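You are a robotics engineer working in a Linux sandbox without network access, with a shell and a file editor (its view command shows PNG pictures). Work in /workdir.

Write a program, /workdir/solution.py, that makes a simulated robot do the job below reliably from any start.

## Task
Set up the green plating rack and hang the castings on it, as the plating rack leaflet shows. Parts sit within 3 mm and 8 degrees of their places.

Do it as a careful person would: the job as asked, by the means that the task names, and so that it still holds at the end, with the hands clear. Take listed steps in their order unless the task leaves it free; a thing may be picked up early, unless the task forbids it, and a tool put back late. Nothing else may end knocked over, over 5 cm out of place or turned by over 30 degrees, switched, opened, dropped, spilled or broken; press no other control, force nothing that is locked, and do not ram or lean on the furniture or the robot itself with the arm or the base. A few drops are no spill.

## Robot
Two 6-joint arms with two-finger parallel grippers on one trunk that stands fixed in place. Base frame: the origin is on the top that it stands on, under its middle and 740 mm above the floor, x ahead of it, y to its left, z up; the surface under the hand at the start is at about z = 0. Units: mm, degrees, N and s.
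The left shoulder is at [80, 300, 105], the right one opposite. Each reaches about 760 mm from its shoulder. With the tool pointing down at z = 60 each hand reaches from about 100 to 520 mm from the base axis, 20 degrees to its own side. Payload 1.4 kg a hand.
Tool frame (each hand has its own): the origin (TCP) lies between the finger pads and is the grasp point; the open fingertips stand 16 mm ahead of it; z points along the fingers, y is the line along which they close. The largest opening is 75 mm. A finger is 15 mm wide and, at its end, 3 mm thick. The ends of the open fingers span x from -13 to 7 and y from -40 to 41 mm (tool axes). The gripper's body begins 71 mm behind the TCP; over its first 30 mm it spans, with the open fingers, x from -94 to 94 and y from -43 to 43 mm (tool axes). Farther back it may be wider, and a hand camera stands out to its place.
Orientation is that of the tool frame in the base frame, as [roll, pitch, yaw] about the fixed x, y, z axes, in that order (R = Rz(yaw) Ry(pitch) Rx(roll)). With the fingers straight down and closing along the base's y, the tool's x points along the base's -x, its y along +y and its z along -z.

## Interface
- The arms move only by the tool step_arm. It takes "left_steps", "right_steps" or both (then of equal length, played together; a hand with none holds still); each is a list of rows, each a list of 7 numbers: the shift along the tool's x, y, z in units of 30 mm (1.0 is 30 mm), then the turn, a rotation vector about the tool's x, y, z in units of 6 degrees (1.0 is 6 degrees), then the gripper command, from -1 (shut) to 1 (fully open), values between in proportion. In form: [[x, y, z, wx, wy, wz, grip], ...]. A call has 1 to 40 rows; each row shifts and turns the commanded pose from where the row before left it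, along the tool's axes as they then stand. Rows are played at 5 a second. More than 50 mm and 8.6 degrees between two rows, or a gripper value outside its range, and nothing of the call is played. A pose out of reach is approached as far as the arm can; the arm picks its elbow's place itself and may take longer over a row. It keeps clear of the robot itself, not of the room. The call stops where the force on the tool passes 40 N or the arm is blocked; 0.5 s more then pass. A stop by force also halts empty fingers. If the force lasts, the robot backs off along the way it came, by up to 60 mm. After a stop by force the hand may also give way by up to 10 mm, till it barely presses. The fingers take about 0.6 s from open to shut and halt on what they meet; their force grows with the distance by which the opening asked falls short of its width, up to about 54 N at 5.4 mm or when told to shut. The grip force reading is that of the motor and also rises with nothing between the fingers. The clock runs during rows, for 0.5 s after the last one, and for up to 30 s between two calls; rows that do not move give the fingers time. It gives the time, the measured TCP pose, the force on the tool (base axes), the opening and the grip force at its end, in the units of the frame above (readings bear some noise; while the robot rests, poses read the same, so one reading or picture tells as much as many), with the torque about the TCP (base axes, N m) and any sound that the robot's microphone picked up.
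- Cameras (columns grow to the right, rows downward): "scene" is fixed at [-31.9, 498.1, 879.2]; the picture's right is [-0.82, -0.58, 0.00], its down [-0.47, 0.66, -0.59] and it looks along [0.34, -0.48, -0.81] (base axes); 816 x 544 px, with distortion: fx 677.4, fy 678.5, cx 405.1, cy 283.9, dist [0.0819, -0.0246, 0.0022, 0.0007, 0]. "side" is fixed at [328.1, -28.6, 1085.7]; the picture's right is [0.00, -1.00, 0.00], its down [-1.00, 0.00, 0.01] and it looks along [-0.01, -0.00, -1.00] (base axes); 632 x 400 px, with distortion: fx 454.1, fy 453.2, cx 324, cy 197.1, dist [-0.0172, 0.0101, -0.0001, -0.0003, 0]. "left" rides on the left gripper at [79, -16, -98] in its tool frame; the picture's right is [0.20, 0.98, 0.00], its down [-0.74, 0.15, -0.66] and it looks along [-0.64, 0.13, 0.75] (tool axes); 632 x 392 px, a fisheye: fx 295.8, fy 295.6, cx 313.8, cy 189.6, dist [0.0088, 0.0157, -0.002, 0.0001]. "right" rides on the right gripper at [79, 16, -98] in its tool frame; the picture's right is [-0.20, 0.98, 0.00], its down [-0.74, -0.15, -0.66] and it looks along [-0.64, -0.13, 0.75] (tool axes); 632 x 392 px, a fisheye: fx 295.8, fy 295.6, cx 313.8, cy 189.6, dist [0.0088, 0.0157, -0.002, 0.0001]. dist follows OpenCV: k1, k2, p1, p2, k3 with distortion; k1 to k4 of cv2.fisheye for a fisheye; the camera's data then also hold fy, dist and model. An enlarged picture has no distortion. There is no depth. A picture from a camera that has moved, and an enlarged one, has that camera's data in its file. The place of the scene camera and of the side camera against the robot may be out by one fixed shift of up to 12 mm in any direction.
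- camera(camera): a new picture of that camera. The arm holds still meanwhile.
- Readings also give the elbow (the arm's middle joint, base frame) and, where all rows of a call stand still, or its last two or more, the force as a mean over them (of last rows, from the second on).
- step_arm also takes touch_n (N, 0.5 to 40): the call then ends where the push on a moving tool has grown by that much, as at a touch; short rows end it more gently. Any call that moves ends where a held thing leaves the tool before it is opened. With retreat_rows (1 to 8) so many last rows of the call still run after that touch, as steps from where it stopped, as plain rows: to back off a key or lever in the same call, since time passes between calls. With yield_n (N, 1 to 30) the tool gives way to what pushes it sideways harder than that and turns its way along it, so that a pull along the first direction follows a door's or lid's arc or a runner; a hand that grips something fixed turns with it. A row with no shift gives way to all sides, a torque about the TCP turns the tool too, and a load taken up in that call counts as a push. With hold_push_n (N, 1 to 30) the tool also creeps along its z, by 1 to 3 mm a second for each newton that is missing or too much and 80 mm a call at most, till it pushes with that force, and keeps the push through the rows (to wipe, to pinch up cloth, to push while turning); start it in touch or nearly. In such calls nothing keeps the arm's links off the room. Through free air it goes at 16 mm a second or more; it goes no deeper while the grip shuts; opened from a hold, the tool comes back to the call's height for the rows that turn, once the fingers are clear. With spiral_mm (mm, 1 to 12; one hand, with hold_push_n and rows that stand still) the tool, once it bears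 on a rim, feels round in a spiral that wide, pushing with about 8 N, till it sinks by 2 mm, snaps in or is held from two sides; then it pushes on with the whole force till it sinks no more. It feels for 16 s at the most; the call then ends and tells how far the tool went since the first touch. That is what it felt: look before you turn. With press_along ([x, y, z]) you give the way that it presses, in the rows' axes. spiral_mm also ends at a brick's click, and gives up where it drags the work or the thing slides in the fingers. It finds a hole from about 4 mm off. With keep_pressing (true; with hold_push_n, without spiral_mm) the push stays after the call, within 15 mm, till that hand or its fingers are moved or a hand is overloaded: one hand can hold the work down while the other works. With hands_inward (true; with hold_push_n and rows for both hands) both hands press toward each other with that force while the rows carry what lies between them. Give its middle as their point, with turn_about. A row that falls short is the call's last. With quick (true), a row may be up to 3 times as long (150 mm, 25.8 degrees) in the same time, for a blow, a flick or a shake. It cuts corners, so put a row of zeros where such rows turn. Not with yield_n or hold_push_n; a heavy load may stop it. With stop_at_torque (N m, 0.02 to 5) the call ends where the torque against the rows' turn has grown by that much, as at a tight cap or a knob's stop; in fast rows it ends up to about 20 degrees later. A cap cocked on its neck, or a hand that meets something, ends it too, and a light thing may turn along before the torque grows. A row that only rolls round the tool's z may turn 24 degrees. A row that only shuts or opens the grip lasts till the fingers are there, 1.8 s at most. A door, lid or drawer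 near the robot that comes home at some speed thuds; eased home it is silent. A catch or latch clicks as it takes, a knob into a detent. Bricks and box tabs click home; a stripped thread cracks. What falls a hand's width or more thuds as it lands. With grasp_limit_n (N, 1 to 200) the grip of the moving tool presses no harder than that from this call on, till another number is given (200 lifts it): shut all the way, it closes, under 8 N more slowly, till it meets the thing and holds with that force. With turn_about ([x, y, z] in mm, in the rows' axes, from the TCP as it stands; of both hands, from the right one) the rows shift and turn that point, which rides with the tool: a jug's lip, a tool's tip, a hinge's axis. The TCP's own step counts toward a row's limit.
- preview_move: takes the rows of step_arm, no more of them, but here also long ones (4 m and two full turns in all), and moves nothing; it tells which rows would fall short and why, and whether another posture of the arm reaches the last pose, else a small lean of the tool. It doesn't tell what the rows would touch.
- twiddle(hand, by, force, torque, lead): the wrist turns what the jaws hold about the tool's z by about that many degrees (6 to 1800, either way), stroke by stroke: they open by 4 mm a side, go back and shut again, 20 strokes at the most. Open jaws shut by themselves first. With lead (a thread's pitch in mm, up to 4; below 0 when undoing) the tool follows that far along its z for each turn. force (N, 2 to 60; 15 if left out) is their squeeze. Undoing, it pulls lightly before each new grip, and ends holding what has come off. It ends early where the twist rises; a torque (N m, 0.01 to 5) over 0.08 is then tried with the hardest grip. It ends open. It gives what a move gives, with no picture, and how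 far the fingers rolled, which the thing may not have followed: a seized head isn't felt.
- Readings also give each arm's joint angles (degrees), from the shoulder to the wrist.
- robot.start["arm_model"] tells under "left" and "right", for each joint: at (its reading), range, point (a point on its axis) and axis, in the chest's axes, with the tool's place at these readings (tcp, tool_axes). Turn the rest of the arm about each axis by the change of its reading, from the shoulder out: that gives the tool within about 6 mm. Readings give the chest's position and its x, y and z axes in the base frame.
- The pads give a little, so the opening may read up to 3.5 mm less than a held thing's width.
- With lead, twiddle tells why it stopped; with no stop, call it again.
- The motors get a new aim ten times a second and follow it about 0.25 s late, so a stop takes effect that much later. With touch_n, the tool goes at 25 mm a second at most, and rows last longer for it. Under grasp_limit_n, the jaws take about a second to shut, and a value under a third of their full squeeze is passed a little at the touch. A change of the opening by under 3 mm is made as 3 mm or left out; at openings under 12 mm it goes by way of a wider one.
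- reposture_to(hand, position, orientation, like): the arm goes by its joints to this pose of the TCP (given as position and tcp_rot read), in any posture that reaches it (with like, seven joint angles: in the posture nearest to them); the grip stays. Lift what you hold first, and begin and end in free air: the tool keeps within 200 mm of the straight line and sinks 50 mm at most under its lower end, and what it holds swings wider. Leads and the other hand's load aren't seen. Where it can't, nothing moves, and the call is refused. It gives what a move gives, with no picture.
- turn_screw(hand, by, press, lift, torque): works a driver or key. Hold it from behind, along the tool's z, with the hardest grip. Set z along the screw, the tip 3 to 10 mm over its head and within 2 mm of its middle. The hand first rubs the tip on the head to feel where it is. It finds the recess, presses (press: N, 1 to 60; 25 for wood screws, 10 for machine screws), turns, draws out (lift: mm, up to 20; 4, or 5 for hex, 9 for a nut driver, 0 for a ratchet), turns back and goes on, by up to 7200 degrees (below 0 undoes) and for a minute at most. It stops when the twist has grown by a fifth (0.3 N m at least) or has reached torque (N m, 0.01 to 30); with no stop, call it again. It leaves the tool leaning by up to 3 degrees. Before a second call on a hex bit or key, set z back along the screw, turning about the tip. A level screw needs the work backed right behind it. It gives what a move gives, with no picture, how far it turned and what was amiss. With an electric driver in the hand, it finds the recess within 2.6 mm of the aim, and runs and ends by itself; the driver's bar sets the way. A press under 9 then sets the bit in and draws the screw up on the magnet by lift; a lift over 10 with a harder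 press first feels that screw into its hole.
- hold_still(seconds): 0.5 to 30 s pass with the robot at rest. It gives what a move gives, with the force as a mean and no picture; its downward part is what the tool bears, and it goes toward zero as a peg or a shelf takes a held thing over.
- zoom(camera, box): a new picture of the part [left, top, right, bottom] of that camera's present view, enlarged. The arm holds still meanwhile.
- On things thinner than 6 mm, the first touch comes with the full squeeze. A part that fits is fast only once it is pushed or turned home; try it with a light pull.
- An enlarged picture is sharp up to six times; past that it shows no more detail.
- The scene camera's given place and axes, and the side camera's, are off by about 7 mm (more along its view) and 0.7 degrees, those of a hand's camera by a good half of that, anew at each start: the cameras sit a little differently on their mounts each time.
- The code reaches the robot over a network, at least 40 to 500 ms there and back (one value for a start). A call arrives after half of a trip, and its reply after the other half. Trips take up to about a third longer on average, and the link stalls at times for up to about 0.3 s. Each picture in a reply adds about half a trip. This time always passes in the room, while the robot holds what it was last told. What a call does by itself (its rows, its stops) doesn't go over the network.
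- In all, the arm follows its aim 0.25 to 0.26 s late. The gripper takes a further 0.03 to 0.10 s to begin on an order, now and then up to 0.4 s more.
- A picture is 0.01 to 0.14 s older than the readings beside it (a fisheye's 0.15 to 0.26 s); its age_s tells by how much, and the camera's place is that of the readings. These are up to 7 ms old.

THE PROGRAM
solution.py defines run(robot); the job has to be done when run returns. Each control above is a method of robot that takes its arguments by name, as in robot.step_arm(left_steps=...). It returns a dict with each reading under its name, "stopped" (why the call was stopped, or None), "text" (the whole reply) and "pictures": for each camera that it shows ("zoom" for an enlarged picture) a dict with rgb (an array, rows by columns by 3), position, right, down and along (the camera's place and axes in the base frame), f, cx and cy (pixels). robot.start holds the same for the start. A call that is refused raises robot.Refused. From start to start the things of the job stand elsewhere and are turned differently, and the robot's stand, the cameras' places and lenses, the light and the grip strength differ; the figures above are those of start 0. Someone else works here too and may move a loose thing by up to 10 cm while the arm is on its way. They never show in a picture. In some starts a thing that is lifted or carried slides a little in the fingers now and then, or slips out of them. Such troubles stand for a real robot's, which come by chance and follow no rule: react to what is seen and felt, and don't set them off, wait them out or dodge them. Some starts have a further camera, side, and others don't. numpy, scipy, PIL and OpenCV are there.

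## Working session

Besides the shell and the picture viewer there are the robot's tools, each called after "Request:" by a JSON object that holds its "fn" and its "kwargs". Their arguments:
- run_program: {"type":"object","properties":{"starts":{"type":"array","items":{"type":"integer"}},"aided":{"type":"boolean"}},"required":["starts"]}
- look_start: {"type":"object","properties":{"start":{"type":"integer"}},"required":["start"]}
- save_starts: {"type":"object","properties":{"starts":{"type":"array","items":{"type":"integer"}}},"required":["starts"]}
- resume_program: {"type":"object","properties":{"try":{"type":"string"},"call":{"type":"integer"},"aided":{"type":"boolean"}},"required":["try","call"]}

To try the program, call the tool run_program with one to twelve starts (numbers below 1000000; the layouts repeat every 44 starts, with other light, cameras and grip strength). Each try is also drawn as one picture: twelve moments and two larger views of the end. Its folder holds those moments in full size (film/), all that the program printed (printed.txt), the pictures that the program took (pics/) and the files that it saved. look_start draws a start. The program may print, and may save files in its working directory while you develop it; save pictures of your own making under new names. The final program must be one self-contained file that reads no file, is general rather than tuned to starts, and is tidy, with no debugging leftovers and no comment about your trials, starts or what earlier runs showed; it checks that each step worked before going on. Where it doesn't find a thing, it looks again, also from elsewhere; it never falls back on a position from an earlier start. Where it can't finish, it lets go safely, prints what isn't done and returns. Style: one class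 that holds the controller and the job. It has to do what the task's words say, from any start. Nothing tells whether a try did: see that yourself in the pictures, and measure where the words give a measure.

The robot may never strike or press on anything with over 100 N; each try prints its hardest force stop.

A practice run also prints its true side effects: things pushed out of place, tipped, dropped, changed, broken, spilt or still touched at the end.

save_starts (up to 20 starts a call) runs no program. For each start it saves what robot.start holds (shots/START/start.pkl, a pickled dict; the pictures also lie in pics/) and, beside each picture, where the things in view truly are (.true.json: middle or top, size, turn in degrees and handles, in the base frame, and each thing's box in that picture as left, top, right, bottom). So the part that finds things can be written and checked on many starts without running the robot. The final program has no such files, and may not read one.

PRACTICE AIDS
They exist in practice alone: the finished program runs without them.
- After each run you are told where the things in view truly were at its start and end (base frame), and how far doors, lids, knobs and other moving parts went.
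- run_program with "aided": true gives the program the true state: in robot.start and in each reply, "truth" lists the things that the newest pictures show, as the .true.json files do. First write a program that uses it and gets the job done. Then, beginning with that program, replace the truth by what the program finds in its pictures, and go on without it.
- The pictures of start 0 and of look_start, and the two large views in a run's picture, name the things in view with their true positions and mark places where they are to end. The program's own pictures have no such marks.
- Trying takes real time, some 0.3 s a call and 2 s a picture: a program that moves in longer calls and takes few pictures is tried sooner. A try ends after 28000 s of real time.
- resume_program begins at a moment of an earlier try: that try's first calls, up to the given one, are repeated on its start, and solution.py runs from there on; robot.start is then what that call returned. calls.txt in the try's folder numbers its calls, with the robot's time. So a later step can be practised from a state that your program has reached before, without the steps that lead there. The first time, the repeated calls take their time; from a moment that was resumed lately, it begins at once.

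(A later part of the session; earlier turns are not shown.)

Request:
{"fn": "run_program", "kwargs": {"starts": [0,2,3,4], "aided": true}}

```text
start 0: the program ran to its end; ended at 2358 s after 1287 calls; force stops 1, the hardest at 49 N; side effects: rack hook is still touched; picture: runs/019_start0/film.png
truly, at the start (base frame, mm): plating rack frame middle [393.0, 29.0, 108.0], turned -92.0 degrees; pronged bar middle [368.0, 214.0, 9.0], turned -4.0 degrees; pronged bar middle [418.0, 280.0, 9.0], turned 1.0 degrees; pronged bar middle [398.0, 354.0, 9.0], turned -5.0 degrees; cast ring middle [273.0, -87.0, 12.0], turned 178.0 degrees; cast ring middle [163.0, 4.0, 12.0], turned -35.0 degrees; cast ring middle [355.0, -337.0, 12.0], turned 143.0 degrees; cast ring middle [269.0, 26.0, 12.0], turned 91.0 degrees; cast medium hoop middle [329.0, -228.0, 20.0], turned -83.0 degrees; cast medium hoop middle [368.0, -223.0, 20.0], turned -83.0 degrees; cast medium hoop middle [408.0, -218.0, 20.0], turned -83.0 degrees; cast medium hoop middle [448.0, -213.0, 20.0], turned -83.0 degrees; cast large hoop middle [322.0, -172.0, 23.0], turned -83.0 degrees; cast large hoop middle [361.0, -167.0, 23.0], turned -83.0 degrees; cast large hoop middle [401.0, -162.0, 23.0], turned -83.0 degrees; cast large hoop middle [441.0, -157.0, 23.0], turned -83.0 degrees
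truly, at the end (base frame, mm): plating rack frame middle [401.0, 56.0, 108.0], turned -92.0 degrees; pronged bar middle [329.0, 56.0, 78.0], turned -92.0 degrees; pronged bar middle [375.0, 58.0, 121.0], turned -92.0 degrees; pronged bar middle [420.0, 56.0, 171.0], turned -92.0 degrees; cast ring middle [420.0, 83.0, 155.0], turned -92.0 degrees; cast ring middle [423.0, 134.0, 155.0], turned -90.0 degrees; cast ring middle [415.0, -21.0, 155.0], turned 88.0 degrees; cast ring middle [417.0, 31.0, 155.0], turned 88.0 degrees; cast medium hoop middle [378.0, 136.0, 101.0], turned -91.0 degrees; cast medium hoop middle [376.0, 84.0, 101.0], turned -92.0 degrees; cast medium hoop middle [372.0, 32.0, 101.0], turned -91.0 degrees; cast medium hoop middle [362.0, -23.0, 9.0], turned -96.0 degrees; cast large hoop middle [297.0, -9.0, 6.0], turned -106.0 degrees; cast large hoop middle [320.0, 31.0, 58.0], turned -112.0 degrees; cast large hoop middle [330.0, 81.0, 54.0], turned -90.0 degrees; cast large hoop middle [327.0, 27.0, 23.0], turned 85.0 degrees
 in its seat
no medium hoop can be taken
no medium hoop can be taken
no medium hoop can be taken
the left arm stopped: a row fell short
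the left arm stopped: a row fell short
no clear way for the left arm
the left arm stopped: a row fell short
the left arm stopped: a row fell short
no clear way for the left arm
the large hoop does not go into its seat
the large hoop does not go into its seat
the left arm stopped: a row fell short
the left arm stopped: a row fell short
the left arm stopped: a row fell short
the large hoop does not go into its seat
the large hoop does not go into its seat
the large hoop has not stayed in its seat
the large hoop has not stayed in its seat
the right arm stopped: stopped in row 29 (right hand): the force on the tool passed its limit at 49 N (the readings are from after the stop); the commanded pose is now the measured one
the large hoop is not where it was
the large hoop is not where it was
the fingers missed the hook
the hook is not where it was
the hook does not go into its seat
no room to set the hook down
no room to set the hook down
no room to set the hook down
no room to set the hook down
the hook does not go into its seat
no room to set the hook down
no room to set the hook down
no room to set the hook down
no room to set the hook down
the hook does not go into its seat
no room to set the hook down
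no room to set the hook down
no room to set the hook down
no room to set the hook down
the hook does not go into its seat
no room to set the hook down
no room to set the hook down
no room to set the hook down
no room to set the hook down
the hook does not go into its seat
no room to set the hook down
no room to set the hook down
no room to set the hook down
no room to set the hook down
the hook does not go into its seat
no room to set the hook down
no room to set the hook down
no room to set the hook down
no room to set the hook down
the hook does not go into its seat
no room to set the hook down
no room to set the hook down
no room to set the hook down
no room to set the hook down
the hook does not go into its seat
no room to set the hook down
no room to set the hook down
no room to set the hook down
no room to set the hook down
the hook does not go into its seat
no room to set the hook down
no room to set the hook down
no room to set the hook down
no room to set the hook down
['b0.7/1', 'b0.6/2', 'b0.6/3', 'r2.1/1', 'r1.1/1', 'r1.1/2', 'r0.8/1', 'm2.1/2', 'm2.0/1', 'm0.9/3', 'm-', 'l-', 'l1.4/3', 'l2.3/2', 'l-', 'h-', 'h-']

start 2: the program ran to its end; ended at 4367 s after 3092 calls; force stops 2, the hardest at 40 N; side effects: none; picture: runs/019_start2/film.png
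truly, at the start (base frame, mm): plating rack frame middle [364.0, 27.0, 108.0], turned -90.0 degrees; pronged bar middle [302.0, 200.0, 9.0], turned -2.0 degrees; pronged bar middle [324.0, 263.0, 9.0], turned -1.0 degrees; pronged bar middle [392.0, 356.0, 9.0], turned -14.0 degrees; cast ring middle [244.0, -49.0, 12.0], turned -162.0 degrees; cast ring middle [182.0, -226.0, 12.0], turned 60.0 degrees; cast ring middle [369.0, -308.0, 12.0], turned 91.0 degrees; cast ring middle [399.0, -319.0, 12.0], turned -92.0 degrees; cast medium hoop middle [275.0, -197.0, 20.0], turned -92.0 degrees; cast medium hoop middle [315.0, -198.0, 20.0], turned -92.0 degrees; cast medium hoop middle [355.0, -199.0, 20.0], turned -92.0 degrees; cast medium hoop middle [395.0, -200.0, 20.0], turned -92.0 degrees; cast large hoop middle [277.0, -141.0, 23.0], turned -92.0 degrees; cast large hoop middle [317.0, -142.0, 23.0], turned -92.0 degrees; cast large hoop middle [356.0, -143.0, 23.0], turned -92.0 degrees; cast large hoop middle [396.0, -144.0, 23.0], turned -92.0 degrees
truly, at the end (base frame, mm): plating rack frame middle [364.0, 27.0, 108.0], turned -90.0 degrees; pronged bar middle [293.0, 28.0, 71.0], turned -90.0 degrees; pronged bar middle [338.0, 27.0, 121.0], turned -90.0 degrees; pronged bar middle [301.0, 362.0, 9.0], turned 2.0 degrees; cast ring middle [244.0, -49.0, 12.0], turned -162.0 degrees; cast ring middle [182.0, -226.0, 12.0], turned 60.0 degrees; cast ring middle [369.0, -308.0, 12.0], turned 91.0 degrees; cast ring middle [399.0, -319.0, 12.0], turned -92.0 degrees; cast medium hoop middle [338.0, 53.0, 101.0], turned -90.0 degrees; cast medium hoop middle [337.0, 105.0, 101.0], turned -89.0 degrees; cast medium hoop middle [343.0, 1.0, 102.0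], turned -90.0 degrees; cast medium hoop middle [335.0, 1.0, 101.0], turned -90.0 degrees; cast large hoop middle [277.0, -141.0, 23.0], turned -92.0 degrees; cast large hoop middle [317.0, -142.0, 23.0], turned -92.0 degrees; cast large hoop middle [357.0, -143.0, 23.0], turned -92.0 degrees; cast large hoop middle [397.0, -144.0, 23.0], turned -92.0 degrees
the left arm stopped: a row fell short
out of reach of the left arm
the bar is not where it was
the bar is not where it was
the bar is not where it was
the bar is not where it was
the left arm stopped: a row fell short
the fingers missed the medium hoop
out of reach of the left arm
the right arm stopped: stopped in row 2 (right hand): the force on the tool passed its limit at 40 N (the readings are from after the stop); the commanded pose is now the measured one
out of reach of the left arm
the fingers missed the medium hoop
the right arm stopped: stopped in row 9 (right hand): the force on the tool passed its limit at 40 N (the readings are from after the stop); the commanded pose is now the measured one
no medium hoop can be taken
no medium hoop can be taken
no medium hoop can be taken
no medium hoop can be taken
no medium hoop can be taken
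no medium hoop can be taken
no large hoop can be taken
the right arm stopped: stopped in row 15 (right hand): the arm was blocked; the commanded pose is now the measured one
the large hoop is not where it was
the right arm stopped: stopped in row 25 (right hand): the arm was blocked; the commanded pose is now the measured one
the right arm stopped: stopped in row 5 (right hand): the arm was blocked (forearm on something outside); the commanded pose is now the measured one
the right arm stopped: stopped in row 5 (right hand): the arm was blocked (hand on something outside); the commanded pose is now the measured one
the right arm stopped: stopped in row 6 (right hand): the arm was blocked; the commanded pose is now the measured one
no large hoop can be taken
no large hoop can be taken
no large hoop can be taken
no large hoop can be taken
no large hoop can be taken
no large hoop can be taken
no large hoop can be taken
no large hoop can be taken
no large hoop can be taken
no large hoop can be taken
no large hoop can be taken
no large hoop can be taken
no large hoop can be taken
no large hoop can be taken
the large hoop is not where it was
no large hoop can be taken
no large hoop can be taken
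the fingers missed the hook
the fingers missed the hook
the fingers missed the hook
the fingers missed the hook
the fingers missed the hook
the fingers missed the hook
the fingers missed the hook
the fingers missed the hook
the fingers missed the hook
the fingers missed the hook
the fingers missed the hook
['b0.8/1', 'b2.2/0', 'b-', 'r-', 'r-', 'r-', 'r-', 'm1.3/2', 'm2.3/3', 'm0.7/2', 'm-', 'l-', 'l-', 'l-', 'l-', 'h-', 'h-']

start 3: the program ran to its end; ended at 224 s after 117 calls; force stops 30, the hardest at 54 N; side effects: none; picture: runs/019_start3/film.png
truly, at the start (base frame, mm): plating rack frame middle [330.0, 107.0, 108.0], turned -91.0 degrees; pronged bar middle [233.0, 267.0, 9.0], turned 1.0 degrees; pronged bar middle [328.0, 318.0, 9.0], turned 0.0 degrees; pronged bar middle [363.0, 376.0, 9.0], turned 7.0 degrees; cast ring middle [347.0, -239.0, 12.0], turned -121.0 degrees; cast ring middle [418.0, -107.0, 12.0], turned -85.0 degrees; cast ring middle [106.0, -70.0, 12.0], turned -178.0 degrees; cast ring middle [108.0, 48.0, 12.0], turned -13.0 degrees; cast medium hoop middle [246.0, -121.0, 20.0], turned -93.0 degrees; cast medium hoop middle [286.0, -123.0, 20.0], turned -93.0 degrees; cast medium hoop middle [326.0, -125.0, 20.0], turned -93.0 degrees; cast medium hoop middle [366.0, -127.0, 20.0], turned -93.0 degrees; cast large hoop middle [249.0, -65.0, 23.0], turned -93.0 degrees; cast large hoop middle [289.0, -67.0, 23.0], turned -93.0 degrees; cast large hoop middle [329.0, -69.0, 23.0], turned -93.0 degrees; cast large hoop middle [369.0, -71.0, 23.0], turned -93.0 degrees
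truly, at the end (base frame, mm): plating rack frame middle [330.0, 107.0, 108.0], turned -91.0 degrees; pronged bar middle [233.0, 267.0, 9.0], turned 1.0 degrees; pronged bar middle [328.0, 318.0, 9.0], turned 0.0 degrees; pronged bar middle [363.0, 376.0, 9.0], turned 7.0 degrees; cast ring middle [347.0, -239.0, 12.0], turned -121.0 degrees; cast ring middle [418.0, -107.0, 12.0], turned -85.0 degrees; cast ring middle [106.0, -70.0, 12.0], turned -178.0 degrees; cast ring middle [108.0, 48.0, 12.0], turned -13.0 degrees; cast medium hoop middle [246.0, -121.0, 20.0], turned -93.0 degrees; cast medium hoop middle [286.0, -123.0, 20.0], turned -93.0 degrees; cast medium hoop middle [326.0, -125.0, 20.0], turned -93.0 degrees; cast medium hoop middle [366.0, -127.0, 20.0], turned -93.0 degrees; cast large hoop middle [249.0, -65.0, 23.0], turned -93.0 degrees; cast large hoop middle [289.0, -67.0, 23.0], turned -93.0 degrees; cast large hoop middle [329.0, -69.0, 23.0], turned -93.0 degrees; cast large hoop middle [369.0, -71.0, 23.0], turned -93.0 degrees
e commanded pose is now the measured one
the right arm stopped: stopped in row 7 (right hand): the force on the tool passed its limit at 49 N (the readings are from after the stop); the commanded pose is now the measured one
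the right arm stopped: stopped in row 7 (right hand): the force on the tool passed its limit at 51 N (the readings are from after the stop); the commanded pose is now the measured one
the right arm stopped: stopped in row 7 (right hand): the force on the tool passed its limit at 51 N (the readings are from after the stop); the commanded pose is now the measured one
the right arm stopped: stopped in row 7 (right hand): the force on the tool passed its limit at 48 N (the readings are from after the stop); the commanded pose is now the measured one
the right arm stopped: stopped in row 6 (right hand): the force on the tool passed its limit at 46 N (the readings are from after the stop); the commanded pose is now the measured one
the right arm stopped: stopped in row 7 (right hand): the force on the tool passed its limit at 52 N (the readings are from after the stop); the commanded pose is now the measured one
the right arm stopped: stopped in row 6 (right hand): the force on the tool passed its limit at 52 N (the readings are from after the stop); the commanded pose is now the measured one
the right arm stopped: stopped in row 6 (right hand): the force on the tool passed its limit at 50 N (the readings are from after the stop); the commanded pose is now the measured one
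the right arm stopped: stopped in row 6 (right hand): the force on the tool passed its limit at 50 N (the readings are from after the stop); the commanded pose is now the measured one
the right arm stopped: stopped in row 6 (right hand): the force on the tool passed its limit at 51 N (the readings are from after the stop); the commanded pose is now the measured one
the right arm stopped: stopped in row 6 (right hand): the force on the tool passed its limit at 49 N (the readings are from after the stop); the commanded pose is now the measured one
the right arm stopped: stopped in row 6 (right hand): the force on the tool passed its limit at 54 N (the readings are from after the stop); the commanded pose is now the measured one
d: {reply['stopped'] or 'a row fell short'}")
<run_path>.Setback: the right arm stopped: stopped in row 6 (right hand): the force on the tool passed its limit at 51 N (the readings are from after the stop); the commanded pose is now the measured one

start 4: the program ran to its end; ended at 893 s after 534 calls; force stops 0; side effects: none; picture: runs/019_start4/film.png
truly, at the start (base frame, mm): plating rack frame middle [329.0, 105.0, 108.0], turned -91.0 degrees; pronged bar middle [286.0, 298.0, 9.0], turned -6.0 degrees; pronged bar middle [280.0, 427.0, 9.0], turned -4.0 degrees; pronged bar middle [277.0, 367.0, 9.0], turned 1.0 degrees; cast ring middle [430.0, -181.0, 12.0], turned 131.0 degrees; cast ring middle [206.0, -34.0, 12.0], turned -60.0 degrees; cast ring middle [230.0, -253.0, 12.0], turned 158.0 degrees; cast ring middle [425.0, -46.0, 12.0], turned 8.0 degrees; cast medium hoop middle [255.0, -191.0, 20.0], turned -83.0 degrees; cast medium hoop middle [295.0, -186.0, 20.0], turned -83.0 degrees; cast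 medium hoop middle [335.0, -180.0, 20.0], turned -83.0 degrees; cast medium hoop middle [374.0, -175.0, 20.0], turned -83.0 degrees; cast large hoop middle [248.0, -135.0, 23.0], turned -83.0 degrees; cast large hoop middle [288.0, -130.0, 23.0], turned -83.0 degrees; cast large hoop middle [327.0, -125.0, 23.0], turned -83.0 degrees; cast large hoop middle [367.0, -120.0, 23.0], turned -83.0 degrees
truly, at the end (base frame, mm): plating rack frame middle [330.0, 105.0, 108.0], turned -91.0 degrees; pronged bar middle [286.0, 298.0, 9.0], turned -6.0 degrees; pronged bar middle [280.0, 427.0, 9.0], turned -4.0 degrees; pronged bar middle [303.0, 106.0, 121.0], turned -91.0 degrees; cast ring middle [430.0, -181.0, 12.0], turned 131.0 degrees; cast ring middle [206.0, -34.0, 12.0], turned -60.0 degrees; cast ring middle [230.0, -253.0, 12.0], turned 158.0 degrees; cast ring middle [425.0, -46.0, 12.0], turned 8.0 degrees; cast medium hoop middle [303.0, 132.0, 101.0], turned -91.0 degrees; cast medium hoop middle [306.0, 184.0, 101.0], turned -90.0 degrees; cast medium hoop middle [298.0, 28.0, 101.0], turned -94.0 degrees; cast medium hoop middle [302.0, 80.0, 101.0], turned -91.0 degrees; cast large hoop middle [247.0, -136.0, 23.0], turned -82.0 degrees; cast large hoop middle [287.0, -130.0, 23.0], turned -82.0 degrees; cast large hoop middle [327.0, -125.0, 23.0], turned -82.0 degrees; cast large hoop middle [366.0, -120.0, 23.0], turned -82.0 degrees
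the bar is not where it was
the left arm stopped: a row fell short
the left arm stopped: a row fell short
the left arm stopped: a row fell short
the left arm stopped: a row fell short
the left arm stopped: a row fell short
the left arm stopped: a row fell short
the bar is not where it was
the left arm stopped: a row fell short
the left arm stopped: a row fell short
the left arm stopped: a row fell short
the left arm stopped: a row fell short
the left arm stopped: a row fell short
the left arm stopped: a row fell short
the right arm stopped: stopped in row 13 (right hand): the arm was blocked (forearm on something outside); the commanded pose is now the measured one
the left arm stopped: a row fell short
the right arm stopped: a row fell short
no medium hoop can be taken
the left arm stopped: a row fell short
the left arm stopped: a row fell short
the hook does not go into its seat
no room to set the hook down
no room to set the hook down
no room to set the hook down
no room to set the hook down
['b-', 'b0.5/2', 'b-', 'r-', 'r-', 'r-', 'r-', 'm1.6/3', 'm1.1/2', 'm1.8/3', 'm1.5/5', 'l-', 'l-', 'l-', 'l-', 'h1.4/2', 'h2.0/3']
```

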